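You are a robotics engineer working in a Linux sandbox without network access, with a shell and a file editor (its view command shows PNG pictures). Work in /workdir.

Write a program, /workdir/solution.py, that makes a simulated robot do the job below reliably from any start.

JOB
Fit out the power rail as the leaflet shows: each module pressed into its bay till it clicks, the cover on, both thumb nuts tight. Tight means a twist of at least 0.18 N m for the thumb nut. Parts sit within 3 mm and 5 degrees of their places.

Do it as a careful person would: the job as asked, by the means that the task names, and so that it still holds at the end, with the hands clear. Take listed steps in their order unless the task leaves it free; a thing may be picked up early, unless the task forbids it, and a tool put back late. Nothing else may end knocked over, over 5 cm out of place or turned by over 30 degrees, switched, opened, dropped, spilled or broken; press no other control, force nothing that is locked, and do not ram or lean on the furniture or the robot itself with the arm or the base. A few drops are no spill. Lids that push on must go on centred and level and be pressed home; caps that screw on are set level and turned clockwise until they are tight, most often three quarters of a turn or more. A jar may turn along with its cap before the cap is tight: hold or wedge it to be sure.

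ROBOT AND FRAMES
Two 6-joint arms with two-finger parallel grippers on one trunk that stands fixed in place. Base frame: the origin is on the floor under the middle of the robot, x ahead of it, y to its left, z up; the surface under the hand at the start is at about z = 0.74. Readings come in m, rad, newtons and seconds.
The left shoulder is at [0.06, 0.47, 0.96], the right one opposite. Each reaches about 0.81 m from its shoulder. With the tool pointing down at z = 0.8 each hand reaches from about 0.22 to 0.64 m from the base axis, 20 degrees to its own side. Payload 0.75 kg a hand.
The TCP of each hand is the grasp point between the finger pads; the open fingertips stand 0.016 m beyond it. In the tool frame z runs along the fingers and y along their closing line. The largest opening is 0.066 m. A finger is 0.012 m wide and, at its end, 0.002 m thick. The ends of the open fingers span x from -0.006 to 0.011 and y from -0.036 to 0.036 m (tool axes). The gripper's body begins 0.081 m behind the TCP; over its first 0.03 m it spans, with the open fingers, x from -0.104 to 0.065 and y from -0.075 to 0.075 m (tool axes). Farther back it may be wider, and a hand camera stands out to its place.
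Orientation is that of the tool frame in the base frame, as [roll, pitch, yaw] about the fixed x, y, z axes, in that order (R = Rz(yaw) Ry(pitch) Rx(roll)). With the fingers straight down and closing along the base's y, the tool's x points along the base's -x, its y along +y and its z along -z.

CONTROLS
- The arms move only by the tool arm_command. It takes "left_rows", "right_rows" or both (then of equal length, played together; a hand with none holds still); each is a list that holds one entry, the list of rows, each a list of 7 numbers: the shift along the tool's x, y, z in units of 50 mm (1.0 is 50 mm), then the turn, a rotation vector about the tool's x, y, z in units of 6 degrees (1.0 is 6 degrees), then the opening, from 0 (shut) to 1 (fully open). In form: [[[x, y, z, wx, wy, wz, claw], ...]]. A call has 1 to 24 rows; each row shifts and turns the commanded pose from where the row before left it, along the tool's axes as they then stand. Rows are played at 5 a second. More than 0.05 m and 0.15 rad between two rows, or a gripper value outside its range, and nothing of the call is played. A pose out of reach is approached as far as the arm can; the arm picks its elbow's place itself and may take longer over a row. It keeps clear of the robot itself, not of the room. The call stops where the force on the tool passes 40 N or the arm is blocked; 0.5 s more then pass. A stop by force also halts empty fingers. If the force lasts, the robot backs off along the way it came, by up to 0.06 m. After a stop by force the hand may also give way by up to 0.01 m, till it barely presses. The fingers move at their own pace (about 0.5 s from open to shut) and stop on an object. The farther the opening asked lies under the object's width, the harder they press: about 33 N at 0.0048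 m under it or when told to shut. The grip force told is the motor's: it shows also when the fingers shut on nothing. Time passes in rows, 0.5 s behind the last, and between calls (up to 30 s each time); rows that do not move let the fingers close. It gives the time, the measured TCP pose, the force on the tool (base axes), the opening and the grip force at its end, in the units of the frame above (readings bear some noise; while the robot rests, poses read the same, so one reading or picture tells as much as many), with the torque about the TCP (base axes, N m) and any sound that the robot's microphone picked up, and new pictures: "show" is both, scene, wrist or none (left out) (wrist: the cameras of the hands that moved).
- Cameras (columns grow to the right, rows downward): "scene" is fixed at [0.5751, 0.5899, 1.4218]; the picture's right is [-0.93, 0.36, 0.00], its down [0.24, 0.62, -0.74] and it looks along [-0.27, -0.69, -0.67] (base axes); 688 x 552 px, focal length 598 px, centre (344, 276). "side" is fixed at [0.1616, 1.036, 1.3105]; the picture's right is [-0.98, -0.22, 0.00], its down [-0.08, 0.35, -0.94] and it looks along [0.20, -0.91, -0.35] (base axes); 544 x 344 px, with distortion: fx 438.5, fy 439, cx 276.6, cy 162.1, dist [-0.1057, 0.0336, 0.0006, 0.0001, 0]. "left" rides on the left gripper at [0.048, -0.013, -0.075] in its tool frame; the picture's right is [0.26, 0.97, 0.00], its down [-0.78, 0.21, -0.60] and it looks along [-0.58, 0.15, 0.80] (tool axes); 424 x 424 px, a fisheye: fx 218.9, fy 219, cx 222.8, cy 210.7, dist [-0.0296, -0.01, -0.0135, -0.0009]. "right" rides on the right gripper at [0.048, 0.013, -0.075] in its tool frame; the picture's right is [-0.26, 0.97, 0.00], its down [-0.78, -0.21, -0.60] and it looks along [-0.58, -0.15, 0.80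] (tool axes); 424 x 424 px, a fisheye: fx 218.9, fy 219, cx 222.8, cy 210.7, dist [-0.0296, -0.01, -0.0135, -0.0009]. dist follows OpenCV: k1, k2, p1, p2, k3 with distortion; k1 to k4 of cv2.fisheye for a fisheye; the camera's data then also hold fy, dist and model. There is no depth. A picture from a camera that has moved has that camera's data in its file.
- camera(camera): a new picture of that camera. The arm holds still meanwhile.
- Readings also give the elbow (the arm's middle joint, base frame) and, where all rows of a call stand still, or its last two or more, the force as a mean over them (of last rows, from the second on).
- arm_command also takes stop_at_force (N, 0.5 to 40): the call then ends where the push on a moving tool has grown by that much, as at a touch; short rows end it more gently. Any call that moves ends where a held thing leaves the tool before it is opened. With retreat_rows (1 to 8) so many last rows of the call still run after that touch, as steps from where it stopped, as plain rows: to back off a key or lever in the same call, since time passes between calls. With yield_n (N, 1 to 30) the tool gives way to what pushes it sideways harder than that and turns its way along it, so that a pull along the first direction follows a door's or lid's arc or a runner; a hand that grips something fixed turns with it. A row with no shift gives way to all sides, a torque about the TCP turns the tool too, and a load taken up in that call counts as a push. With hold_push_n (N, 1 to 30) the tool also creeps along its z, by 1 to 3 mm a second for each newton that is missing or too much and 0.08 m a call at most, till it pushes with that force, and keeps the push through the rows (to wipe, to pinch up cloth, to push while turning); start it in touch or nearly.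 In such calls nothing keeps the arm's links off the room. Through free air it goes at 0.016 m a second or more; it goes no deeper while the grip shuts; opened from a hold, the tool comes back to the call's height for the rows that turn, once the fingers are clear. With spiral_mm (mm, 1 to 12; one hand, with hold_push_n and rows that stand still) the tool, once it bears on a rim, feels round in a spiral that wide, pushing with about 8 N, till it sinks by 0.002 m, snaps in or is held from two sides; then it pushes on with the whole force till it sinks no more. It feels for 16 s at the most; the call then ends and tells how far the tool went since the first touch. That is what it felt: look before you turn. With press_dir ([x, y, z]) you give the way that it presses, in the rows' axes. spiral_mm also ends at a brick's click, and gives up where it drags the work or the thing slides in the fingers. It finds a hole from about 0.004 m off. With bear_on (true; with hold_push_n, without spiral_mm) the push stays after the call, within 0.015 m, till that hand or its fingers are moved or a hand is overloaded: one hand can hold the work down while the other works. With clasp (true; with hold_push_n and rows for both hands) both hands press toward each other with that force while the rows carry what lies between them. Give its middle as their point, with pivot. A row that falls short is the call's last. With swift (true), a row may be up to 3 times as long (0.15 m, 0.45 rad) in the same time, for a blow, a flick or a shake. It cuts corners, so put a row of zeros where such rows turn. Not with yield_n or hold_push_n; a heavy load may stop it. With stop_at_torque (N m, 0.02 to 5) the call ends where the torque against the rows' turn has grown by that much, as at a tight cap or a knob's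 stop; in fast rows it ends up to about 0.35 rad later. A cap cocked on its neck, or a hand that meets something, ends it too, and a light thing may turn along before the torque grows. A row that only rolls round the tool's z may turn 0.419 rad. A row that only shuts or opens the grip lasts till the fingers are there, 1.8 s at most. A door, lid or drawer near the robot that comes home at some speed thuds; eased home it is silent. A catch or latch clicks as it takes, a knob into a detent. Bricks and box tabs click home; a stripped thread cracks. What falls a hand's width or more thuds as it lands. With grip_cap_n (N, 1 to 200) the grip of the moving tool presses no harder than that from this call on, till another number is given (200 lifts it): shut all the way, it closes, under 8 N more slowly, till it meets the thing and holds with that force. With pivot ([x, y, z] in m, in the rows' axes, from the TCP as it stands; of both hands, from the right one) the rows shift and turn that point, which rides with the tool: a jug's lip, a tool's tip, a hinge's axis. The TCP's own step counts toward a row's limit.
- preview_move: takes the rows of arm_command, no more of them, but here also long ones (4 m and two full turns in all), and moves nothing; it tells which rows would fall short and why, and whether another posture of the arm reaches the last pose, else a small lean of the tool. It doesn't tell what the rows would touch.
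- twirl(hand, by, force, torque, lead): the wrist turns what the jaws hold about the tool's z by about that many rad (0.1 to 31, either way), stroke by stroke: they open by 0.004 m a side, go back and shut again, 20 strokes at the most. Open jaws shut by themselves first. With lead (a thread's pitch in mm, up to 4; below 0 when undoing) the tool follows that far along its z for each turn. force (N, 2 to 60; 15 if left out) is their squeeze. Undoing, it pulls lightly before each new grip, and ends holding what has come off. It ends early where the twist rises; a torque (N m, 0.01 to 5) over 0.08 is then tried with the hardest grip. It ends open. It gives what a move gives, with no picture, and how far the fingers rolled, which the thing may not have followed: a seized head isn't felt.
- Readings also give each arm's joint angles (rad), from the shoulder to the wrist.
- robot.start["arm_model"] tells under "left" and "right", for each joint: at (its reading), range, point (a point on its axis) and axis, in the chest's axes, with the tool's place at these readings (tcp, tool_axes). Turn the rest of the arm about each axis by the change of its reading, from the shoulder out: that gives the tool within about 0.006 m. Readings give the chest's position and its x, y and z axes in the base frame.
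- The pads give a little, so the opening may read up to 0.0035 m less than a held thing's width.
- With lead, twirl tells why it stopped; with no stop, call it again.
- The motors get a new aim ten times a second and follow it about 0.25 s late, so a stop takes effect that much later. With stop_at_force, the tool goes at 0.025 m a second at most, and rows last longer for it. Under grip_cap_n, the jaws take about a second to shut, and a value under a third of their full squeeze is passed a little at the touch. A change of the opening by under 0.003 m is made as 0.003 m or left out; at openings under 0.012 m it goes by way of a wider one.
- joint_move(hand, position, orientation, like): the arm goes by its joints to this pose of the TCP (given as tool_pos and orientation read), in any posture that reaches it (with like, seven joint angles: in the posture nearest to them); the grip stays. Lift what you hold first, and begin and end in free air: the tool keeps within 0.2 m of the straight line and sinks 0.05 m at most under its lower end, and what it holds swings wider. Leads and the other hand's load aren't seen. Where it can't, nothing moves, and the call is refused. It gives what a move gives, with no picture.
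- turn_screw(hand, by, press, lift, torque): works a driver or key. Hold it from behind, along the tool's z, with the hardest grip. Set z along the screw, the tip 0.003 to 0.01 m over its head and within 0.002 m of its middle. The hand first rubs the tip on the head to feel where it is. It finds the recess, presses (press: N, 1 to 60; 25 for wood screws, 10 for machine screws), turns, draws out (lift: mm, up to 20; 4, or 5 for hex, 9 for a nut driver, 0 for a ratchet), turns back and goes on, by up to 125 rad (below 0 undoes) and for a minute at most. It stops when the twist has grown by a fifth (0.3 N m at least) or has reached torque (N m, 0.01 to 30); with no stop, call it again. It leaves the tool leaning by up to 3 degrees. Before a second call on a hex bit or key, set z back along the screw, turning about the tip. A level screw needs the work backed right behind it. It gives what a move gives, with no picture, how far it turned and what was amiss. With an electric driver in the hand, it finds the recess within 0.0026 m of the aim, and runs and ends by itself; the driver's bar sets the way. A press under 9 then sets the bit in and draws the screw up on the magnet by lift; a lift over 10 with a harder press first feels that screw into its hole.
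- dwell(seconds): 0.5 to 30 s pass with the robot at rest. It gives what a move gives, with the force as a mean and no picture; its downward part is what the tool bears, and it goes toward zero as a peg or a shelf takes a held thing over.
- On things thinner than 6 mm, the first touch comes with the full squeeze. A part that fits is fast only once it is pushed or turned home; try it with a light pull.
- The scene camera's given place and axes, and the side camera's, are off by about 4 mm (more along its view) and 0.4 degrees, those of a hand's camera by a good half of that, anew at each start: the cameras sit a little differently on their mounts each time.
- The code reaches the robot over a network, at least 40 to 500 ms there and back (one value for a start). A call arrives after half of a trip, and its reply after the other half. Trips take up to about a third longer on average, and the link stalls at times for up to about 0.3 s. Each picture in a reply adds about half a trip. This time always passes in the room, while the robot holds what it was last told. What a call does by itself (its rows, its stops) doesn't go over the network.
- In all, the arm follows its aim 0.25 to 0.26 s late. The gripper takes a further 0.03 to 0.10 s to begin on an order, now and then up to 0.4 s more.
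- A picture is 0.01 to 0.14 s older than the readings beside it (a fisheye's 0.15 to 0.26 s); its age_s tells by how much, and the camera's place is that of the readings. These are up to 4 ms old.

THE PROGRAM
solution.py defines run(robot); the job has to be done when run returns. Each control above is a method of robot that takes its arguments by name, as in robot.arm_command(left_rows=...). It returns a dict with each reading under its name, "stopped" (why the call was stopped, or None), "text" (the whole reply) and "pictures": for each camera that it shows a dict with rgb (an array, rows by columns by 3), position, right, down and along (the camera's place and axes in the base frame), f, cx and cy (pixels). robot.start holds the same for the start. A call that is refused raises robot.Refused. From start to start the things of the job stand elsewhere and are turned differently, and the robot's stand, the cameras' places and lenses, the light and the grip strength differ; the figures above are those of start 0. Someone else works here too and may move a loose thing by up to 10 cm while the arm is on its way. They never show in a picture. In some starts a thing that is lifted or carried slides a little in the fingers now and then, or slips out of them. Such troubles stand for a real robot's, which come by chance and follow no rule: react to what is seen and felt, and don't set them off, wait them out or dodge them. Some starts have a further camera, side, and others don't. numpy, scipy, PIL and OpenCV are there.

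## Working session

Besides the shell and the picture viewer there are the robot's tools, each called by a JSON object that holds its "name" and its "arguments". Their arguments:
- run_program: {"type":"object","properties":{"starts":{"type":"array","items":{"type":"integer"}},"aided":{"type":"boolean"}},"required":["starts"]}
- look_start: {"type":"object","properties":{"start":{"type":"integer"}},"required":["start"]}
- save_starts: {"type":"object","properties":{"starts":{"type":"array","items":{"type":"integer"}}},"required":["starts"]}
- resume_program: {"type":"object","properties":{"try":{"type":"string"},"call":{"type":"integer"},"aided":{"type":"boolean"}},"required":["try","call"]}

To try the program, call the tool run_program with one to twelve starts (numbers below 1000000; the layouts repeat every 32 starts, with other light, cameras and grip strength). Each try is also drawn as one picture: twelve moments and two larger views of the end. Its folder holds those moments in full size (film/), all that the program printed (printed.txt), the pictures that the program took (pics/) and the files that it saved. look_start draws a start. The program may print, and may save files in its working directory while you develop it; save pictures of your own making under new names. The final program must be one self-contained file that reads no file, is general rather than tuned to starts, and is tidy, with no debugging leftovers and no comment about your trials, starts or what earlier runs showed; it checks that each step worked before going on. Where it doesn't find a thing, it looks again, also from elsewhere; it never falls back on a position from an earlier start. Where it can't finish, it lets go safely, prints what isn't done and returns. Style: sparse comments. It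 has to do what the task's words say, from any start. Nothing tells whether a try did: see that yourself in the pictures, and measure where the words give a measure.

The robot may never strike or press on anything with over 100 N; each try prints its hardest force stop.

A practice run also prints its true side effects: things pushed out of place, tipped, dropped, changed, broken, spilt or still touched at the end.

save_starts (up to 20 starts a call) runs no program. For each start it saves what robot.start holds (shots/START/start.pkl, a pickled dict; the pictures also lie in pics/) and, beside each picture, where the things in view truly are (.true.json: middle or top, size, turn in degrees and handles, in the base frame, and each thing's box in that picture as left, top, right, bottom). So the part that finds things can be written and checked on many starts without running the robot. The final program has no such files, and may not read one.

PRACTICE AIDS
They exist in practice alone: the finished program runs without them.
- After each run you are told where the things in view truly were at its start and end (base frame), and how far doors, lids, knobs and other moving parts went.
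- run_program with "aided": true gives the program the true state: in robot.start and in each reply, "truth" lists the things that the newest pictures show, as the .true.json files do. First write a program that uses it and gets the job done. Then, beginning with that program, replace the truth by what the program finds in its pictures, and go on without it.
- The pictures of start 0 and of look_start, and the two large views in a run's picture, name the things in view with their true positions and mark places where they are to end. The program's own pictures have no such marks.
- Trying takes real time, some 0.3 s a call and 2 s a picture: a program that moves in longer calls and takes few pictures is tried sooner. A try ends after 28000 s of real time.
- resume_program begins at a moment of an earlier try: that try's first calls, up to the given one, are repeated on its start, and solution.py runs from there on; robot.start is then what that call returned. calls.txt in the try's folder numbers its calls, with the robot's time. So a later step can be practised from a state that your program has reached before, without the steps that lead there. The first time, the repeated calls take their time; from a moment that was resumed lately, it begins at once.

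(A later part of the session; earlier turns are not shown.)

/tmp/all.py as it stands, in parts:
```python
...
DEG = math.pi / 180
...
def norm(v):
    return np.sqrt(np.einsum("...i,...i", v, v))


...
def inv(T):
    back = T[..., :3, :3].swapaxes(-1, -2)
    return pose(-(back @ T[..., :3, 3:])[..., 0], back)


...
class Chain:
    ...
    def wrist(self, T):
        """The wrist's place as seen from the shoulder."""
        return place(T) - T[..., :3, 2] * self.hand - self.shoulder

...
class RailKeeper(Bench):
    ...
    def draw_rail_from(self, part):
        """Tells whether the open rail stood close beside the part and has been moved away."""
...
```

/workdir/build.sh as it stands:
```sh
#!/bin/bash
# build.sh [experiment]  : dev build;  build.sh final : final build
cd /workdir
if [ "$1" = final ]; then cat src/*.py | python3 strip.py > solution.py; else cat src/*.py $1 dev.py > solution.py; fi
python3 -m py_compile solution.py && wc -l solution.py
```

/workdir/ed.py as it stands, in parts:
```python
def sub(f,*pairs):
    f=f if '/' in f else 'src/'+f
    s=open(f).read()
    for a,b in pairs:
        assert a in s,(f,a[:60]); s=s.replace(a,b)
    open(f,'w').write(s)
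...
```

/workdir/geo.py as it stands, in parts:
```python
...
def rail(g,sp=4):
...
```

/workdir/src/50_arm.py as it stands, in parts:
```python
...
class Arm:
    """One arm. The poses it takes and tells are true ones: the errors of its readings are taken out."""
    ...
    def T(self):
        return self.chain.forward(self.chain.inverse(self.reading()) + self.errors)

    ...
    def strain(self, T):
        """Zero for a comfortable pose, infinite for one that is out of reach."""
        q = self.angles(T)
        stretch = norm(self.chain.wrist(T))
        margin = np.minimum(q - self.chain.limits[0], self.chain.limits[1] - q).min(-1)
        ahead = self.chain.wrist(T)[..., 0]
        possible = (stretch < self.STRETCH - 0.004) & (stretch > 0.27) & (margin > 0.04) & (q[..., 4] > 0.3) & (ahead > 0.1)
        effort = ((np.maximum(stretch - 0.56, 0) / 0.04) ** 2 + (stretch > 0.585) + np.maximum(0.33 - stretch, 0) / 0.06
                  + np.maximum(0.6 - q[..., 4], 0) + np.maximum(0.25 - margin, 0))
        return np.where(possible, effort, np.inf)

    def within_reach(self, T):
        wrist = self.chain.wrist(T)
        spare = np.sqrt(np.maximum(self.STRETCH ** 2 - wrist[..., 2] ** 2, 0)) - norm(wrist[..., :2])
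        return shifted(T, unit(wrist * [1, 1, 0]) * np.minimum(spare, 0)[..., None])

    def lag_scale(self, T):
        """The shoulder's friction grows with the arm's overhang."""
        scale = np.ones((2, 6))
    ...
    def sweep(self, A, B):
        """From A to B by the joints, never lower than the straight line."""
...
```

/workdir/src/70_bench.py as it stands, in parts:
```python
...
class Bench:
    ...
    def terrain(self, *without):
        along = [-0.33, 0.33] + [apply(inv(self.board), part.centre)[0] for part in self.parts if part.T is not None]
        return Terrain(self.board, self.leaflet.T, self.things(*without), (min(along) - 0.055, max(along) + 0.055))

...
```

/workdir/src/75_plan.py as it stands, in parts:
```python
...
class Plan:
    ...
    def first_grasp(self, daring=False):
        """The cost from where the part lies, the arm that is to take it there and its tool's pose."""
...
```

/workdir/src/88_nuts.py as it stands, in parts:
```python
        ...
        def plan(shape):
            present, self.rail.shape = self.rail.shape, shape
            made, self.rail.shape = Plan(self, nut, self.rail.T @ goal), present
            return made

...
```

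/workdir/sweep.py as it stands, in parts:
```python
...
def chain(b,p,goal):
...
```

```bash
cd /workdir && cat src/90_run.py sweep.py dev.py strip.py tr.sh ed.py
```

```text
    # ------------------------------------------------------------ going on after trouble

    def withdraw(self):
        """Lifts the hands and puts down what they hold. What has slipped out is taken to lie right below."""
        for part in self.things(self.rail, self.leaflet):
            if part.seat is None:
                drop = self.terrain(part).headroom(apply(part.T, part.shape.edges[:, 0]), 0)
                part.T = shifted(part.T, -Z * max(drop, 0))
        for arm in self.arms:
            if arm.T[2, 3] < BOARD_TOP + 0.12 and not self.lift(arm, 40 * MM) and arm.load:
                self.let_go(arm, arm.load.opening)
            if arm.load:
                self.put_aside(arm)
            arm.open(max(arm.gap, self.SPREAD))

    def attempt(self, step, *arguments):
        self.setbacks, self.misses = 0, []
        for tries_left in range(7, -1, -1):
            try:
                if tries_left < 7:
                    self.withdraw()
                    self.look_at_rail()
                return step(*arguments)
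            except Trouble as trouble:
                note("TROUBLE", trouble)  # DEV
                if not tries_left:
                    raise
                print(f"Trying again, as {trouble}.")
                self.setbacks += 1

    def prepare(self):
        for part in self.parts:
            if part.T is None:
                self.seek(part)
        self.bring_rail_near()
        for part in self.parts:
            if isinstance(part, Nut):
                self.make_room(part)

    def stand_back(self):
        """Leaves the hands empty and clear. What cannot be put aside is lowered till it touches."""
        try:
            self.withdraw()
        except Trouble:
            for arm in self.arms:
                if arm.load:
                    arm.load = None
                    arm.go(shifted(arm.T, Z * (BOARD_TOP + 10 * MM - arm.T[2, 3])), 6 * MM, free=False, stop_at_force=12)
                    arm.open(WIDEST)
                    arm.go(shifted(arm.T, Z * 60 * MM))
        for arm in self.arms if self.leaflet else ():
            self.park(arm)


def run(robot):
    fitter = Fitter(robot)
    todo = [(f"the {colour} module of bay {k + 1}", fitter.fit_module, colour, BAYS[k]) for k, colour in enumerate(ORDER)]
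    todo += [("the cover", fitter.fit_cover), ("the left thumb nut", fitter.fit_nut, STUDS[0]),
             ("the right thumb nut", fitter.fit_nut, STUDS[1])]
    try:
        fitter.survey()
        fitter.attempt(fitter.prepare)
        checkpoint(fitter, "survey")  # DEV
        while todo:
            fitter.attempt(*todo[0][1:])
            todo.pop(0)
            checkpoint(fitter, f"done{7 - len(todo)}")  # DEV
        print("The modules are home, the cover is on and both thumb nuts are tight.")
    except (Trouble, robot.Refused) as trouble:
        print(f"Stopped, as {trouble}. Not done: {', '.join(step[0] for step in todo)}.")
    try:
        fitter.stand_back()
    except (Trouble, robot.Refused) as trouble:
        print(f"The hands are not back at rest, as {trouble}.")
from lib import *
import lib; lib.note=lambda *a:None
R=Replay('023_start1')
def setup(n,turn=0):
    b=Fitter(R); th=truth(n); b.parts=[]
    g=lambda name:[t for t in th if t['name']==name][0]
    b.rail=Thing('rail',RAIL,pose(np.array(g('power rail')['centre'][:2]+[.75]),QUARTERS[3])); b.board=b.rail.T@pose(BOARD_AT); b.cover.T=b.rail.T@pose(COVER_AT)
    known={1:(184,28,1),2:(195,-77,2),3:(173,-60,-2),5:(173,20,1),7:(176,27,4),11:(190,-16,-4),14:(188,-62,1),21:(161,80,-5),22:(198,65,4),24:(191,-6,-2)}
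    l=[t for t in th if t['name']=='power rail leaflet']; u,v,a=known.get(n,(140,0,0))
    L=b.board@pose(np.array([-v,u,-2])*MM,spin(Z,a*DEG))
    if l: L=pose(np.array(l[0]['centre'][:2]+[.748]),spin(Z,l[0]['yaw']*DEG))@pose(-.098*Y)
    b.leaflet=Thing('leaflet',LEAFLET,L)
    for t in th:
        if 'module' in t['name']:
            p=Module(t['name'].split()[0]); p.T=p.poses(np.array(t['centre']),spin(Z,t['yaw']*DEG))
        elif 'nut' in t['name']:
            p=Nut(); A=spin(Z,t['yaw']*DEG+turn)@spin(X,t['tilt']*DEG); p.T=pose(np.array(t['centre'])-A[:,2]*.008,A)
        else: continue
        b.parts.append(p)
    return b
def chain(b,p,goal):
    out=[]
    for _ in range(5):
        plan=Plan(b,p,goal); c,arm,tool=plan.first_grasp()
        out.append(f'{arm.side[0]}{c:.1f}')
        if not np.isfinite(c): return ' '.join(out)+' FAIL'
        arm.load,arm.grip=p,inv(tool)@p.T
        ok=plan.arrives(arm); T=plan.best_rest(arm)[1]; arm.load=None
        if ok: return ' '.join(out)
        if T is None: return ' '.join(out)+' NOREST'
        p.T=T
    return ' '.join(out)+' LONG'
if __name__=='__main__':
  for n in map(int,sys.argv[1:]) if len(sys.argv)>1 else range(32):
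    b=setup(n); b.walk_rail=lambda stud,goal:b.move_rail(goal); b.bring_rail_near(); line=[f'{n:2d} x{b.rail.T[0,3]:.3f} y{b.rail.T[1,3]:.3f} n{len(b.parts)}']
    for c,x in zip(ORDER,BAYS):
        home=pose(np.array([x,0,FLOOR])*MM)
        try: p=b.part_for(c+' module',home)
        except ValueError: line.append('missing'); continue
        line.append(chain(b,p,b.rail.T@pose(np.array([x,0,RIM])*MM)))
        p.seat=shifted(home,Z*.018); p.T=b.rail.T@p.seat
        try: b.fingertips_on(apply(p.T,Z*.046),.028*(c=='red'),(np.arange(70,111,10) if c=='red' else np.arange(0,180,10))*DEG)
        except Trouble: line[-1]+=' NOPRESS'
        p.seat=home; p.T=b.rail.T@home
    b.rail.shape=CLOSED; b.cover.T=None; b.parts=[p for p in b.parts if isinstance(p,Nut)]
    for x in STUDS:
        home=pose(np.array([x,0,54])*MM)
        try: p=b.part_for('thumb nut',home)
        except ValueError: line.append('missing'); continue
        line.append(f'N{tilt(p.T)/DEG:.0f} '+chain(b,p,b.rail.T@pose(np.array([x,0,STUD_TOP])*MM))); p.seat=home; p.T=b.rail.T@home
    print(' | '.join(line),flush=True)


# ---- development harness
import pickle, time, traceback, os, sys
np.set_printoptions(precision=2, suppress=True, linewidth=200)
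U = np.array([1e3] * 3 + [1 / DEG] * 3)
exec(open('/workdir/devnote.py').read())
class Recorder:
    def __init__(s, robot):
        s.robot, s.start, s.Refused, s.log, s.t = robot, robot.start, robot.Refused, [], time.time()
        s.log.append(('start', {}, s.slim(robot.start))); s.inside = s.base = 0
    def slim(s, r):
        r = dict(r)
        r['pictures'] = {k: {**p, 'rgb': cv2.imencode('.png', np.asarray(p['rgb']))[1]} for k, p in r.get('pictures', {}).items() if k in ('left', 'right')}
        return r
    def __getattr__(s, name):
        if name.startswith('__'): raise AttributeError(name)
        def call(**kw):
            t = time.time(); r = getattr(s.robot, name)(**kw); s.inside += time.time() - t
            s.log.append((name, kw, s.slim(r)))
            if name == 'camera' and r.get('truth'):
                note('  TRUE', *[f"{t['name'][-6:]} {t.get('centre')} {t.get('yaw'), t.get('tilt')}" for t in r['truth'] if t['name'] in ('thumb nut', 'power rail')])
            if r.get('stopped'): note('  STOP', r['stopped'][:200])
            for l in r.get('text', '').split('\n'):
                if not l.startswith(('left_', 'right_', 'left joints', 'right joints', 'clock', 'chest')) and 'stops so far' not in l and l.strip() and name != 'camera' and l not in str(r.get('stopped')): note('  TEXT', l[:200])
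            return r
        return call
def checkpoint(b, label):
    d = dict(closed=b.rail.shape is CLOSED, fitted=4 - sum(isinstance(p, Module) for p in b.parts), call=len(REC.log) - 1 + REC.base, start={k: v for k, v in REC.start.items() if k != 'pictures'}, pics=REC.log[0][2]['pictures'], board=b.board,
             things=[{k: v for k, v in vars(t).items() if k != 'shape'} for t in (b.rail, b.cover, b.leaflet, *b.parts)],
             arms=[{**{k: v for k, v in vars(a).items() if k not in ('robot', 'chain', 'load', 'reply')}, 'reply': {k: v for k, v in a.reply.items() if k != 'pictures'},
                    'load': a.load and [b.cover, *b.parts].index(a.load) + 1} for a in b.arms])
    pickle.dump(d, open(f'ck_{label}.pkl', 'wb')); note('CHECKPOINT', label)
def restore(cls, robot, file):
    d = pickle.load(open('/workdir/runs/' + file, 'rb'))
    robot.start = {**d['start'], 'pictures': {k: {**p, 'rgb': cv2.imdecode(p['rgb'], 1)} for k, p in d['pics'].items()}}; robot.base = d['call']
    robot.log[0] = ('start', {}, robot.slim(robot.start))
    b = cls(robot); b.board = d['board']
    things = [Thing('', CLOSED if d.get('closed') else RAIL, None), Cover(), Thing('', LEAFLET, None)] + [Nut() if 'nut' in t['name'] else Module(t['name'].split()[0]) for t in d['things'][3:]]
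    for t, v in zip(things, d['things']): vars(t).update(v)
    if not d.get('closed'): things[0].shape = with_modules(d.get('fitted', 0))
    b.rail, b.cover, b.leaflet, *b.parts = things
    for a, v in zip(b.arms, d['arms']): vars(a).update(v); a.load = v['load'] and [b.cover, *b.parts][v['load'] - 1]
    return b
_run = run
def run(robot):
    global REC, TRACE
    REC = Recorder(robot); TRACE = open('trace.txt', 'w')
    try: _run(REC)
    except Exception: print(traceback.format_exc()[-900:]); note(traceback.format_exc())
    print('calls', len(REC.log) - 1, 'pictures', sum(e[0] == 'camera' for e in REC.log), 'real', round(time.time() - REC.t), 'in calls', round(REC.inside), 'cpu', round(time.process_time()), 'clock', [e[2]['clock'] for e in REC.log if 'clock' in e[2]][-1])
    pickle.dump(REC.log, open('log.pkl', 'wb')); pickle.dump(KEPT, open('kept.pkl', 'wb'))
def resume(cls, robot, run, label, call):
    """The checkpoint's knowledge, with the arms as they are after the given call."""
    b = restore(cls, robot, f'{run}/ck_{label}.pkl'); robot.base = call
    log = pickle.load(open(f'/workdir/runs/{run}/log.pkl', 'rb'))[:call + 1]
    for a in b.arms:
        a.reply = log[0][2]; a.command = a.reading()
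        for n, kw, r in log[1:]:
            if n == 'camera': continue
            a.reply = {k: v for k, v in r.items() if k != 'pictures'}
            for row in kw.get(a.side + '_rows', [[]])[0]:
                a.command = a.command @ pose(np.array(row[:3]) * .05, rot(np.array(row[3:6]) * 6 * DEG)); a.claw = row[6]
            if r['stopped'] and a.side + '_rows' in kw: a.command = a.reading()
    return b
import sys
sys.stdout.write(''.join(l for l in sys.stdin if not l.rstrip().endswith('# DEV')))
#!/bin/bash
# tr.sh run lo hi [extra pattern to drop]
grep -v "^ *[0-9]* *\(rib \[\|boss \|surprise\|tally\|kit \|${4:-zzz}\)" runs/$1/trace.txt | awk -v a=$2 -v b=$3 '$1>=a && $1<=b' | cut -c1-${W:-190}
def sub(f,*pairs):
    f=f if '/' in f else 'src/'+f
    s=open(f).read()
    for a,b in pairs:
        assert a in s,(f,a[:60]); s=s.replace(a,b)
    open(f,'w').write(s)
def cut(f,a,b,new):
    f=f if '/' in f else 'src/'+f
    s=open(f).read(); i=s.index(a); j=s.index(b,i+1) if b else len(s)
    open(f,'w').write(s[:i]+new+s[j:])
```

```bash
cd /workdir
python3 - <<'EOF'
from ed import *
sub('50_arm.py',("""        stretch = norm(self.chain.wrist(T))
        margin = np.minimum(q - self.chain.limits[0], self.chain.limits[1] - q).min(-1)
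        ahead = self.chain.wrist(T)[..., 0]
        possible = (stretch < self.STRETCH - 0.004) & (stretch > 0.27) & (margin > 0.04) & (q[..., 4] > 0.3) & (ahead > 0.1)
""","""        wrist = self.chain.wrist(T)
        stretch = norm(wrist)
        margin = np.minimum(q - self.chain.limits[0], self.chain.limits[1] - q).min(-1)
        off_trunk = wrist[..., 0] > np.where(wrist[..., 2] > -0.04, 0.1, 0.15)
        possible = (stretch < self.STRETCH - 0.004) & (stretch > 0.27) & (margin > 0.04) & (q[..., 4] > 0.3) & off_trunk
"""))
sub('./sweep.py',("(np.arange(70,111,10) if c=='red' else np.arange(0,180,10))*DEG)","(np.arange(70,111,10) if c=='red' else np.arange(0,180,10))*DEG,b.terrain())"),
 ("""        out.append(f'{arm.side[0]}{c:.1f}')
""","""        if np.isinf(c):
            G=inv(b.rail.T)@goal
            if b.draw_rail_from(p): out.append('DRAW'); goal=b.rail.T@G; continue
            c,arm,tool=plan.first_grasp(True); out.append('DARE')
        out.append(f'{arm.side[0]}{c:.1f}')
"""))
EOF
cat lib.py devnote.py; (time python3 sweep.py $(seq 0 15) > /tmp/sw0.txt 2>&1) 2>&1 | grep real & (python3 sweep.py $(seq 16 31) > /tmp/sw1.txt 2>&1); wait; cat /tmp/sw0.txt /tmp/sw1.txt
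```

```text
import glob,json,pickle,sys,time,os
open('/tmp/all.py','w').write(''.join(open(_f).read() for _f in sorted(glob.glob('/workdir/src/*.py')))); exec(compile(open('/tmp/all.py').read(),'/tmp/all.py','exec'))
from mont import mont
np.set_printoptions(precision=2,suppress=True,linewidth=200)
U=np.array([1e3]*3+[1/DEG]*3)
exec(open('/workdir/devnote.py').read())
def loadpic(f):
    d=json.load(open(f.replace('.png','.json'))); d['rgb']=cv2.imread(f)[:,:,::-1].copy(); return d
def logpics(run):
    return [e for e in pickle.load(open(run+'/log.pkl','rb')) if e['tag'].startswith('pic')]
def read(r,h): return pose(r[h+'_tool_pos'],Rotation.from_euler('xyz',r[h+'_orientation']).as_matrix())
class O:
    def __init__(s,shape,T): s.shape,s.T=shape,T
def draw(p,items,scale=2,crop=None,others=(),gamma=1,mask=True):
    im=cv2.resize(np.uint8(255*(p.rgb[:,:,::-1].clip(0,255)/255)**gamma),None,fx=scale,fy=scale,interpolation=cv2.INTER_CUBIC)
    if mask: cv2.drawContours(im,cv2.findContours(cv2.resize(p.mask,None,fx=scale,fy=scale,interpolation=0),cv2.RETR_LIST,cv2.CHAIN_APPROX_SIMPLE)[0],-1,(0,160,255),1)
    for sh,T in items:
        e=p.visible(sh,T,[O(*o) for o in items if o[1] is not T]+list(others))
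        if not len(e): continue
        at,n=p.trace(e,T); off,st=p.steps(at,n,e[:,3],2)
        for a,o,s in zip(at,off,st):
            c=(0,255,0) if abs(o)<0.7 and s>0.3 else (255,0,255)
            cv2.circle(im,tuple(np.round(((a+0.5)*scale-0.5)*16).astype(int)),16,c,-1,cv2.LINE_AA,4)
    if crop is not None:
        u,v,r=crop; im=cv2.getRectSubPix(im,(int(2*r*scale),)*2,(float(u*scale),float(v*scale)))
    return im
def bundle(build,g,free,obs,reaches=(5,4,3,3,2,2,2,1.5,1.5),slack=[.02]*3+[.1]*3):
    """obs: [picture,T,key,others]; build(g,key) -> shape with the same number of points"""
    g=dict(g); n=len(free)
    for reach in reaches:
        blocks=[]; cache={}
        for p,T,key,others in obs:
            if key not in cache: cache[key]=build(g,key),[build({**g,k:g[k]+0.02},key) for k in free]
            sh,shs=cache[key]
            eye=apply(inv(T),place(p.T)); al=sh.outline(eye); e=p.visible(sh,T,others)
            ix=[int(np.argmin(np.abs(al-r).sum((1,2)))) for r in e]
            J,off,tr=p.equations(e,T,reach)
            def dd(s):
                o=s.outline(eye)
                return (((o[ix][:,0]-e[:,0])@T[:3,:3].T)*J[:,:3]).sum(1)/0.02 if len(o)==len(al) else np.zeros(len(e))
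            blocks.append((J,np.stack([dd(s) for s in shs],1),off,tr))
        dg=np.zeros(n); dp=[np.zeros(6) for _ in obs]
        for it in range(4):
            A=np.eye(n)/4; b=np.zeros(n); keep=[]; res=[]
            for (J,Jg,off,tr),d in zip(blocks,dp):
                miss=off-J@d-Jg@dg; w=tr/(1+(miss/(0.4*reach))**2)**2; res.append(miss[tr>.5])
                Hpp=np.linalg.inv((J.T*w)@J+np.diag(1/np.square(slack))); Hpg=(J.T*w)@Jg; bp=(J.T*w)@off
                A+=(Jg.T*w)@Jg-Hpg.T@Hpp@Hpg; b+=(Jg.T*w)@off-Hpg.T@Hpp@bp; keep.append((Hpp,Hpg,bp))
            dg=np.linalg.solve(A,b); dp=[H@(bp-Hg@dg) for H,Hg,bp in keep]
        for k,d in zip(free,dg): g[k]+=d
        for o,d in zip(obs,dp): o[1]=nudged(o[1],d)
    sd=np.sqrt(np.diag(np.linalg.inv(A)))*.4
    print('median miss',np.median(np.abs(np.concatenate(res))))
    print(', '.join(f'{k}={g[k]:.2f}({s:.2f})' for k,s in zip(free,sd)))
    return g
class End(BaseException): pass
class Replay:
    class Refused(Exception): pass
    def __init__(s,run,verbose=False):
        s.log=pickle.load(open(f'/workdir/runs/{run}/log.pkl','rb')); s.i=0; s.start=s.fat(s.log[0][2])
    @staticmethod
    def fat(r):
        r=dict(r); r['pictures']={k:{**p,'rgb':cv2.imdecode(p['rgb'],1)} for k,p in r['pictures'].items()}; return r
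    def __getattr__(s,name):
        if name.startswith('__'): raise AttributeError(name)
        def call(**kw):
            if name=='camera':
                while s.i+1<len(s.log) and s.log[s.i+1][0]!='camera': s.i+=1
            if s.i+1>=len(s.log): raise End()
            if s.log[s.i+1][0]!=name: return s.fat([e for e in s.log[:s.i+1] if e[0]!='camera'][-1][2])
            s.i+=1; return s.fat(s.log[s.i][2])
        return call
def truth(start):
    th={}
    for f in glob.glob(f'/workdir/shots/{start%32}/pics/*.true.json'):
        for t in json.load(open(f))['things']: th[(t['name'],tuple(t['centre']))]=t
    return list(th.values())
def fmt(a):
    if isinstance(a, (float, np.floating)): return f'{a:.2f}'
    if isinstance(a, np.ndarray): return '[' + ' '.join(f'{v:.2f}' if abs(v) < 10 else f'{v:.1f}' for v in a.ravel()) + ']'
    return str(a)
TRACE = None
def note(*a):
    line = ' '.join(map(fmt, a))
    if TRACE: TRACE.write(f'{len(REC.log) - 1 + REC.base:4d} {line}\n'); TRACE.flush()
    else: print(line)
def show(T, part=None):
    c = apply(T, part.middle) if part else place(T)
    return f'({c[0]*1e3:.1f} {c[1]*1e3:.1f} {c[2]*1e3:.1f} tilt {tilt(T)/DEG:.1f} yaw {math.atan2(T[1,0],T[0,0])/DEG:.1f})'
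KEPT = []
def with_modules(n): return RAIL.joined(*[(MODULES[c], np.array([x, 0, FLOOR + 1]) * MM) for c, x in list(zip(ORDER, BAYS))[:n]]) if n else RAIL
def kind(t):
    if t.shape is CLOSED: return 'closed'
    if t.name == 'rail': return 'rail' + str((len(t.shape.boxes) - len(RAIL.boxes)) // 2 or '')
    return next((n for n, s in {**MODULES, 'nut': NUT, 'cover': COVER}.items() if s is t.shape), t.name)
def keep(picture, part, fit, others, tag):
    if TRACE: KEPT.append(dict(call=len(REC.log) - 1, tag=tag, kind=kind(part), T=fit.T, score=fit.score, cam=picture.T, tool=picture.tool, mask=cv2.imencode('.png', picture.mask)[1],
        others=[(kind(o), o.T) for o in others]))
real	1m56.124s
 0 x0.553 y-0.085 n6 | r0.5 | l3.4 r0.1 | r0.1 | r3.2 r0.0 | N0 l0.1 | N90 r1.6
 1 x0.503 y-0.035 n6 | r1.6 | l0.2 | r0.0 | l3.6 r0.6 | N0 l0.2 | N180 r4.6 r0.1
 2 x0.553 y0.015 n6 | r3.4 l0.1 | l0.5 | r0.3 | l3.4 r0.1 | N13 l0.4 | N0 r0.0
 3 x0.503 y-0.035 n6 | r0.6 | r0.2 | l0.5 | l3.6 r0.6 | N0 l0.0 | N180 r4.6 r0.1
 4 x0.571 y0.005 n6 | r4.1 l0.1 | l1.6 | r0.4 | l3.9 r0.1 | N0 l0.2 | N90 r4.3 r0.1
 5 x0.571 y-0.105 n6 | r0.8 | l3.9 r0.4 | r0.0 | l3.8 r0.8 | N38 DARE l8.8 l0.1 | N0 r0.0
 6 x0.553 y0.015 n6 | r3.4 l0.1 | l0.1 | r1.5 | l3.4 r0.1 | N0 l0.0 | N0 r0.0
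 7 x0.553 y-0.135 n6 | r0.1 | l3.3 r0.0 | r0.0 | l3.1 r0.1 | N0 DARE linf FAIL | N0 r0.0
 8 x0.503 y-0.035 n6 | r0.3 | l1.1 | r0.7 | l3.6 r0.0 | N90 l3.2 l0.0 | N0 r0.0
 9 x0.503 y-0.035 n6 | r0.5 | l0.2 | r0.0 | l3.6 r0.6 | N0 l0.1 | N0 l3.0 r0.0
10 x0.553 y0.015 n6 | r3.4 l0.1 | l0.3 | r0.7 | l3.4 r0.1 | N90 l1.1 | N90 r4.4 r0.0
11 x0.553 y-0.135 n6 | r0.1 | r2.1 | r0.0 | r0.1 | N0 l0.1 | N0 r0.0
12 x0.553 y-0.035 n6 | r3.4 l0.1 | l0.5 | r0.1 | l3.3 r0.0 | N0 l0.0 | N0 r0.2
13 x0.503 y0.065 n6 | r3.1 l0.1 | l0.0 | r0.6 | l0.1 | N0 l0.0 | N14 r0.4
14 x0.553 y0.065 n6 | r3.4 l0.0 | l0.1 | l0.7 | l1.9 | N0 l0.0 | N0 r0.1
15 x0.503 y-0.085 n6 | r0.3 | l2.9 | r0.0 | l3.2 r0.2 | N14 l0.7 | N0 r0.0
16 x0.503 y-0.085 n6 | r0.2 | r0.3 | r0.0 | l3.2 r0.2 | N13 l0.1 | N0 r0.0
17 x0.503 y-0.135 n6 | r0.0 | r0.0 | r1.9 | l3.1 r0.1 | N0 l0.1 | N0 r0.0
18 x0.503 y-0.085 n6 | r0.1 | l1.5 | r0.0 | r0.5 | N0 r0.3 | N12 l3.0 r0.0
19 x0.553 y-0.035 n6 | r3.4 l0.1 | l3.6 r0.3 | r0.1 | l3.3 r0.0 | N0 l0.0 | N14 r1.3
20 x0.553 y-0.035 n6 | r3.4 l0.1 | l3.6 l0.5 | r0.1 | l3.3 r0.0 | N0 l0.0 | N0 r0.0
21 x0.571 y0.005 n6 | r4.0 l0.1 | l0.2 | r0.3 | l3.9 r0.1 | N0 l0.0 | N0 r0.0
22 x0.603 y-0.135 n6 | r3.2 r0.2 | r0.4 | r0.0 | l3.3 r0.3 | N0 l0.9 | N0 r0.0
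23 x0.553 y0.015 n6 | r3.4 l0.1 | l0.1 | r2.0 | l3.4 r0.1 | N0 l0.0 | N0 r0.0
24 x0.629 y-0.105 n6 | r3.3 r0.3 | r3.2 r0.2 | l4.0 r0.2 | l3.9 r0.1 | N0 l0.7 | N90 r1.1
25 x0.553 y-0.135 n6 | r0.2 | l3.1 r0.1 | r0.0 | l3.2 r0.1 | N0 l0.1 | N0 r0.0
26 x0.553 y-0.035 n6 | r3.4 l0.1 | l0.7 | r0.1 | l3.3 r0.0 | N14 l1.2 | N0 r0.0
27 x0.553 y-0.135 n6 | r0.1 | l3.1 r0.1 | r0.0 | l3.1 r0.1 | N15 l0.6 | N0 r0.0
28 x0.503 y-0.135 n6 | r0.1 | l3.2 r0.1 | r0.0 | l3.1 r0.1 | N0 l0.1 | N0 r0.0
29 x0.503 y-0.135 n6 | r0.0 | l3.1 r0.1 | r0.0 | l3.1 r0.1 | N0 r0.0 | N0 r0.0
30 x0.503 y-0.035 n6 | r0.7 | l0.1 | r0.0 | l3.6 r0.0 | N0 l0.0 | N0 r0.0
31 x0.503 y-0.035 n6 | r0.4 | l0.1 | r0.0 | r0.5 | N0 DARE linf FAIL | N14 r1.0
```

```bash
cd /workdir && ./build.sh exp/whole.py
```

```text
2334 solution.py
```

{"name": "run_program", "arguments": {"starts": [63,47,48,49,51,52]}}

```text
start 63: the program ran to its end; ended at 1478 s after 823 calls; force stops 0; side effects: none; picture: runs/030_start63/film.png
truly, at the start (base frame, m): rail cover middle [0.385, -0.035, 0.766], turned -90.0 degrees; red switch module middle [0.396, -0.306, 0.773], turned 0.0 degrees; white mains module middle [0.534, 0.216, 0.773], turned -101.0 degrees; white mains module middle [0.479, -0.307, 0.773], turned -98.0 degrees; blue charging module middle [0.35, 0.157, 0.773], turned -77.0 degrees; thumb nut middle [0.563, 0.068, 0.748], turned -113.0 degrees; thumb nut middle [0.328, -0.247, 0.75], turned 99.0 degrees; power rail middle [0.503, -0.035, 0.781], turned -90.0 degrees; power rail board middle [0.443, -0.035, 0.751], turned -90.0 degrees
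truly, at the end (base frame, m): rail cover middle [0.471, -0.045, 0.8], turned -86.0 degrees; red switch module middle [0.467, 0.032, 0.781], turned -86.0 degrees; white mains module middle [0.47, -0.019, 0.781], turned -86.0 degrees; white mains module middle [0.474, -0.07, 0.781], turned -86.0 degrees; blue charging module middle [0.477, -0.121, 0.781], turned -86.0 degrees; thumb nut middle [0.462, 0.079, 0.812], turned -153.0 degrees; thumb nut middle [0.479, -0.168, 0.812], turned -82.0 degrees; purple cutting middle [0.344, -0.522, 0.794], turned 170.0 degrees; filler cap middle [0.358, -0.442, 0.748], turned 90.0 degrees; green cutting middle [0.41, -0.522, 0.794], turned 90.0 degrees; gauge cap middle [0.433, -0.442, 0.766], turned 90.0 degrees; purple cutting middle [0.476, -0.522, 0.794], turned -110.0 degrees; cutting block middle [0.443, -0.522, 0.75], turned -90.0 degrees; green cutting middle [0.542, -0.522, 0.794], turned -30.0 degrees; plant dome middle [0.533, -0.642, 0.786], turned 90.0 degrees; propagator deck middle [0.338, -0.762, 0.753], turned -90.0 degrees
Trying again, as the white module slipped out.
Trying again, as the white module is not held as it was.
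Trying again, as the white module slipped out.
Trying again, as the white module slipped out.
The modules are home, the cover is on and both thumb nuts are tight.
calls 823 pictures 123 real 2046 in calls 1973 cpu 63 clock 1477.6

start 47: the program ran to its end; ended at 1101 s after 638 calls; force stops 0; side effects: none; picture: runs/030_start47/film.png
truly, at the start (base frame, m): rail cover middle [0.385, -0.085, 0.766], turned -90.0 degrees; red switch module middle [0.568, -0.328, 0.768], turned -77.0 degrees; white mains module middle [0.484, 0.189, 0.773], turned 28.0 degrees; white mains module middle [0.462, -0.39, 0.773], turned 101.0 degrees; blue charging module middle [0.472, 0.108, 0.773], turned 77.0 degrees; thumb nut middle [0.36, 0.235, 0.75], turned -140.0 degrees; thumb nut middle [0.355, -0.326, 0.758], turned -174.0 degrees; power rail board middle [0.443, -0.085, 0.751], turned -90.0 degrees; power rail middle [0.503, -0.085, 0.781], turned -90.0 degrees; gauge cap middle [0.433, -0.492, 0.766], turned 90.0 degrees; filler cap middle [0.358, -0.492, 0.748], turned 90.0 degrees; purple cutting middle [0.344, -0.572, 0.794], turned 170.0 degrees; green cutting middle [0.41, -0.572, 0.794], turned 90.0 degrees; purple cutting middle [0.476, -0.572, 0.794], turned -110.0 degrees; power rail leaflet middle [0.744, -0.068, 0.873], turned -92.0 degrees
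truly, at the end (base frame, m): rail cover middle [0.503, -0.094, 0.8], turned -91.0 degrees; red switch module middle [0.506, -0.017, 0.781], turned -91.0 degrees; white mains module middle [0.505, -0.068, 0.781], turned -91.0 degrees; white mains module middle [0.504, -0.119, 0.781], turned -91.0 degrees; blue charging module middle [0.503, -0.17, 0.781], turned -91.0 degrees; thumb nut middle [0.506, 0.03, 0.812], turned 117.0 degrees; thumb nut middle [0.501, -0.217, 0.812], turned -127.0 degrees; filler cap middle [0.358, -0.492, 0.748], turned 90.0 degrees; purple cutting middle [0.344, -0.572, 0.794], turned 170.0 degrees; gauge cap middle [0.433, -0.492, 0.766], turned 90.0 degrees; green cutting middle [0.41, -0.572, 0.794], turned 90.0 degrees; purple cutting middle [0.476, -0.572, 0.794], turned -110.0 degrees; cutting block middle [0.443, -0.572, 0.75], turned -90.0 degrees; green cutting middle [0.542, -0.572, 0.794], turned -30.0 degrees; power rail board middle [0.444, -0.087, 0.751], turned -90.0 degrees; teal t-shirt middle [0.449, 0.71, 0.742], its own corners (two of the hem, then the upper outer ends) [[0.189, 0.528, 0.742], [0.189, 0.892, 0.743], [0.576, 0.985, 0.743], [0.576, 0.436, 0.743]], the middle of its top edge [0.673, 0.71, 0.742], 100% lying open
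The modules are home, the cover is on and both thumb nuts are tight.
calls 638 pictures 92 real 1691 in calls 1638 cpu 47 clock 1101.3

start 48: the program ran to its end; ended at 1318 s after 707 calls; force stops 0; side effects: none; picture: runs/030_start48/film.png
truly, at the start (base frame, m): rail cover middle [0.385, -0.085, 0.766], turned -90.0 degrees; red switch module middle [0.318, -0.273, 0.769], turned 145.0 degrees; white mains module middle [0.425, 0.113, 0.773], turned -112.0 degrees; white mains module middle [0.409, -0.275, 0.773], turned 169.0 degrees; blue charging module middle [0.403, 0.219, 0.773], turned 126.0 degrees; thumb nut middle [0.336, 0.237, 0.749], turned 73.0 degrees; thumb nut middle [0.491, -0.273, 0.758], turned 125.0 degrees; power rail board middle [0.443, -0.085, 0.751], turned -90.0 degrees; power rail middle [0.503, -0.085, 0.781], turned -90.0 degrees
truly, at the end (base frame, m): rail cover middle [0.493, -0.1, 0.8], turned -93.0 degrees; red switch module middle [0.499, -0.023, 0.781], turned -93.0 degrees; white mains module middle [0.496, -0.074, 0.781], turned -93.0 degrees; white mains module middle [0.493, -0.125, 0.781], turned -93.0 degrees; blue charging module middle [0.49, -0.176, 0.781], turned -93.0 degrees; thumb nut middle [0.5, 0.024, 0.812], turned -88.0 degrees; thumb nut middle [0.485, -0.223, 0.812], turned 38.0 degrees; filler cap middle [0.358, -0.492, 0.748], turned 90.0 degrees; purple cutting middle [0.344, -0.572, 0.794], turned 170.0 degrees; gauge cap middle [0.433, -0.492, 0.766], turned 90.0 degrees; green cutting middle [0.41, -0.572, 0.794], turned 90.0 degrees; purple cutting middle [0.476, -0.572, 0.794], turned -110.0 degrees; cutting block middle [0.443, -0.572, 0.75], turned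 -90.0 degrees; green cutting middle [0.542, -0.572, 0.794], turned -30.0 degrees; power rail middle [0.493, -0.1, 0.781], turned -93.0 degrees; power rail board middle [0.442, -0.087, 0.751], turned -90.0 degrees
Trying again, as the red module does not go into its bay.
Trying again, as the fingers do not hold the thumb nut.
Trying again, as the fingers do not hold the thumb nut.
The modules are home, the cover is on and both thumb nuts are tight.
calls 707 pictures 104 real 1928 in calls 1874 cpu 49 clock 1318.2

start 49: the program ran to its end; ended at 1217 s after 682 calls; force stops 0; side effects: none; picture: runs/030_start49/film.png
truly, at the start (base frame, m): rail cover middle [0.385, -0.135, 0.766], turned -90.0 degrees; red switch module middle [0.535, -0.393, 0.773], turned -117.0 degrees; white mains module middle [0.316, 0.104, 0.769], turned 146.0 degrees; white mains module middle [0.447, -0.363, 0.773], turned 40.0 degrees; blue charging module middle [0.478, 0.199, 0.768], turned -72.0 degrees; thumb nut middle [0.396, 0.085, 0.758], turned -45.0 degrees; thumb nut middle [0.386, -0.359, 0.758], turned 10.0 degrees; power rail middle [0.503, -0.135, 0.781], turned -90.0 degrees; power rail board middle [0.443, -0.135, 0.751], turned -90.0 degrees; gauge cap middle [0.433, -0.542, 0.766], turned 90.0 degrees; filler cap middle [0.358, -0.542, 0.748], turned 90.0 degrees; power rail leaflet middle [0.721, -0.219, 0.873], turned -84.0 degrees
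truly, at the end (base frame, m): rail cover middle [0.493, -0.134, 0.8], turned -85.0 degrees; red switch module middle [0.488, -0.058, 0.781], turned -85.0 degrees; white mains module middle [0.496, -0.159, 0.781], turned -85.0 degrees; white mains module middle [0.492, -0.108, 0.781], turned -85.0 degrees; blue charging module middle [0.501, -0.21, 0.781], turned -85.0 degrees; thumb nut middle [0.483, -0.01, 0.812], turned 59.0 degrees; thumb nut middle [0.503, -0.257, 0.812], turned -19.0 degrees; filler cap middle [0.358, -0.542, 0.748], turned 90.0 degrees; gauge cap middle [0.433, -0.542, 0.766], turned 90.0 degrees; purple cutting middle [0.344, -0.622, 0.794], turned 170.0 degrees; green cutting middle [0.41, -0.622, 0.794], turned 90.0 degrees; purple cutting middle [0.476, -0.622, 0.794], turned -110.0 degrees; cutting block middle [0.443, -0.622, 0.75], turned -90.0 degrees; green cutting middle [0.542, -0.622, 0.794], turned -30.0 degrees; teal t-shirt middle [0.449, 0.66, 0.742], its own corners (two of the hem, then the upper outer ends) [[0.189, 0.478, 0.742], [0.189, 0.842, 0.743], [0.576, 0.935, 0.743], [0.576, 0.386, 0.743]], the middle of its top edge [0.673, 0.66, 0.742], 100% lying open; power rail board middle [0.444, -0.134, 0.751], turned -90.0 degrees
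The modules are home, the cover is on and both thumb nuts are tight.
calls 682 pictures 100 real 1862 in calls 1811 cpu 44 clock 1216.9

start 51: the program ran to its end; ended at 1295 s after 693 calls; force stops 0; side effects: none; picture: runs/030_start51/film.png
truly, at the start (base frame, m): rail cover middle [0.435, -0.035, 0.766], turned -90.0 degrees; red switch module middle [0.543, -0.253, 0.773], turned 8.0 degrees; white mains module middle [0.615, 0.193, 0.769], turned 54.0 degrees; white mains module middle [0.436, -0.311, 0.773], turned -166.0 degrees; blue charging module middle [0.414, 0.242, 0.773], turned -7.0 degrees; thumb nut middle [0.513, 0.227, 0.758], turned -4.0 degrees; thumb nut middle [0.608, -0.27, 0.75], turned 142.0 degrees; power rail board middle [0.493, -0.035, 0.751], turned -90.0 degrees; power rail middle [0.553, -0.035, 0.781], turned -90.0 degrees; filler cap middle [0.408, -0.442, 0.748], turned 90.0 degrees
truly, at the end (base frame, m): rail cover middle [0.543, -0.036, 0.8], turned -91.0 degrees; red switch module middle [0.546, 0.04, 0.781], turned -91.0 degrees; white mains module middle [0.545, -0.011, 0.781], turned -91.0 degrees; white mains module middle [0.544, -0.062, 0.781], turned -91.0 degrees; blue charging module middle [0.543, -0.113, 0.781], turned -91.0 degrees; thumb nut middle [0.546, 0.088, 0.812], turned -2.0 degrees; thumb nut middle [0.54, -0.16, 0.812], turned -160.0 degrees; purple cutting middle [0.394, -0.522, 0.794], turned 170.0 degrees; filler cap middle [0.408, -0.442, 0.748], turned 90.0 degrees; green cutting middle [0.46, -0.522, 0.794], turned 90.0 degrees; gauge cap middle [0.483, -0.442, 0.766], turned 90.0 degrees; purple cutting middle [0.526, -0.522, 0.794], turned -110.0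 degrees; cutting block middle [0.493, -0.522, 0.75], turned -90.0 degrees; green cutting middle [0.592, -0.522, 0.794], turned -30.0 degrees; plant dome middle [0.583, -0.642, 0.786], turned 90.0 degrees; propagator deck middle [0.388, -0.762, 0.753], turned -90.0 degrees
The modules are home, the cover is on and both thumb nuts are tight.
calls 693 pictures 92 real 1931 in calls 1879 cpu 44 clock 1294.6

start 52: the program ran to its end; ended at 1475 s after 664 calls; force stops 0; side effects: none; picture: runs/030_start52/film.png
truly, at the start (base frame, m): rail cover middle [0.435, -0.035, 0.766], turned -90.0 degrees; red switch module middle [0.368, -0.354, 0.768], turned -5.0 degrees; white mains module middle [0.617, 0.208, 0.769], turned 103.0 degrees; white mains module middle [0.504, -0.328, 0.773], turned -138.0 degrees; blue charging module middle [0.368, 0.247, 0.769], turned 22.0 degrees; thumb nut middle [0.567, 0.142, 0.758], turned 59.0 degrees; thumb nut middle [0.424, -0.205, 0.758], turned -93.0 degrees; power rail board middle [0.493, -0.035, 0.751], turned -90.0 degrees; power rail middle [0.553, -0.035, 0.781], turned -90.0 degrees; teal t-shirt middle [0.499, 0.76, 0.742], its own corners (two of the hem, then the upper outer ends) [[0.239, 0.578, 0.742], [0.239, 0.942, 0.743], [0.626, 1.035, 0.743], [0.626, 0.486, 0.743]], the middle of its top edge [0.723, 0.76, 0.742], 100% lying open; filler cap middle [0.408, -0.442, 0.748], turned 90.0 degrees; gauge cap middle [0.483, -0.442, 0.766], turned 90.0 degrees
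truly, at the end (base frame, m): rail cover middle [0.537, -0.035, 0.8], turned -89.0 degrees; red switch module middle [0.537, 0.042, 0.781], turned -89.0 degrees; white mains module middle [0.538, -0.009, 0.781], turned -88.0 degrees; white mains module middle [0.539, -0.06, 0.781], turned -89.0 degrees; blue charging module middle [0.54, -0.111, 0.781], turned -89.0 degrees; thumb nut middle [0.534, 0.089, 0.812], turned 103.0 degrees; thumb nut middle [0.54, -0.159, 0.812], turned -61.0 degrees; purple cutting middle [0.394, -0.522, 0.794], turned 170.0 degrees; filler cap middle [0.408, -0.442, 0.748], turned 90.0 degrees; green cutting middle [0.46, -0.522, 0.794], turned 90.0 degrees; gauge cap middle [0.483, -0.442, 0.766], turned 90.0 degrees; purple cutting middle [0.526, -0.522, 0.794], turned -110.0 degrees; cutting block middle [0.493, -0.522, 0.75], turned -90.0 degrees; green cutting middle [0.592, -0.522, 0.794], turned -30.0 degrees; plant dome middle [0.583, -0.642, 0.786], turned 90.0 degrees; propagator deck middle [0.388, -0.762, 0.753], turned -90.0 degrees
The modules are home, the cover is on and both thumb nuts are tight.
calls 664 pictures 98 real 2009 in calls 1952 cpu 50 clock 1474.5
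```

```bash
cd /workdir && cp solution.py /tmp/sol_030.py; grep -n "TROUBLE\|CHECKPOINT\|DARING\|DRAG\|SEEK\|STOP" runs/030_start48/trace.txt | cut -c1-150; echo; grep -c . runs/030_start48/trace.txt; grep "TROUBLE\|CHECKPOINT\|DARING\|DRAG\|SEEK\|STOP\|walk" runs/030_start63/trace.txt | cut -c1-150
```

```text
46:  29 CHECKPOINT survey
89:  63 TROUBLE the red module does not go into its bay
133: 106 CHECKPOINT done1
174: 140 CHECKPOINT done2
215: 175 CHECKPOINT done3
277: 233 CHECKPOINT done4
308: 260 CHECKPOINT done5
511: 508 CHECKPOINT done6
637: 625   STOP stopped in row 18 (right hand): the held thing left the tool; the commanded pose is now the measured one
639: 626 TROUBLE the fingers do not hold the thumb nut
675: 664   STOP stopped in row 15 (right hand): the held thing left the tool; the commanded pose is now the measured one
677: 665 TROUBLE the fingers do not hold the thumb nut
709: 703 CHECKPOINT done7

711
  28 walk left 0.21 -60.00 10.00 [-36.4 -9.76 0.00]
  43 walk right 0.20 -90.00 0.00 [-28.7 -6.24 0.00]
  72 CHECKPOINT survey
 107 CHECKPOINT done1
 121   STOP stopped in row 6 (left hand): the held thing left the tool; the commanded pose is now the measured one
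 121 TROUBLE the white module slipped out
 180 TROUBLE the white module is not held as it was
 202   STOP stopped in row 4 (left hand): the held thing left the tool; the commanded pose is now the measured one
 202 TROUBLE the white module slipped out
 254 CHECKPOINT done2
 268   STOP stopped in row 10 (right hand): the held thing left the tool; the commanded pose is now the measured one
 268 TROUBLE the white module slipped out
 275 SEEK white module
 279 plan white module right 8.84 lean 90.00 closing [0.00 0.00 -1.00] rests 1553 DARING
 347 CHECKPOINT done3
 396 CHECKPOINT done4
 424 CHECKPOINT done5
 639 CHECKPOINT done6
 819 CHECKPOINT done7
```

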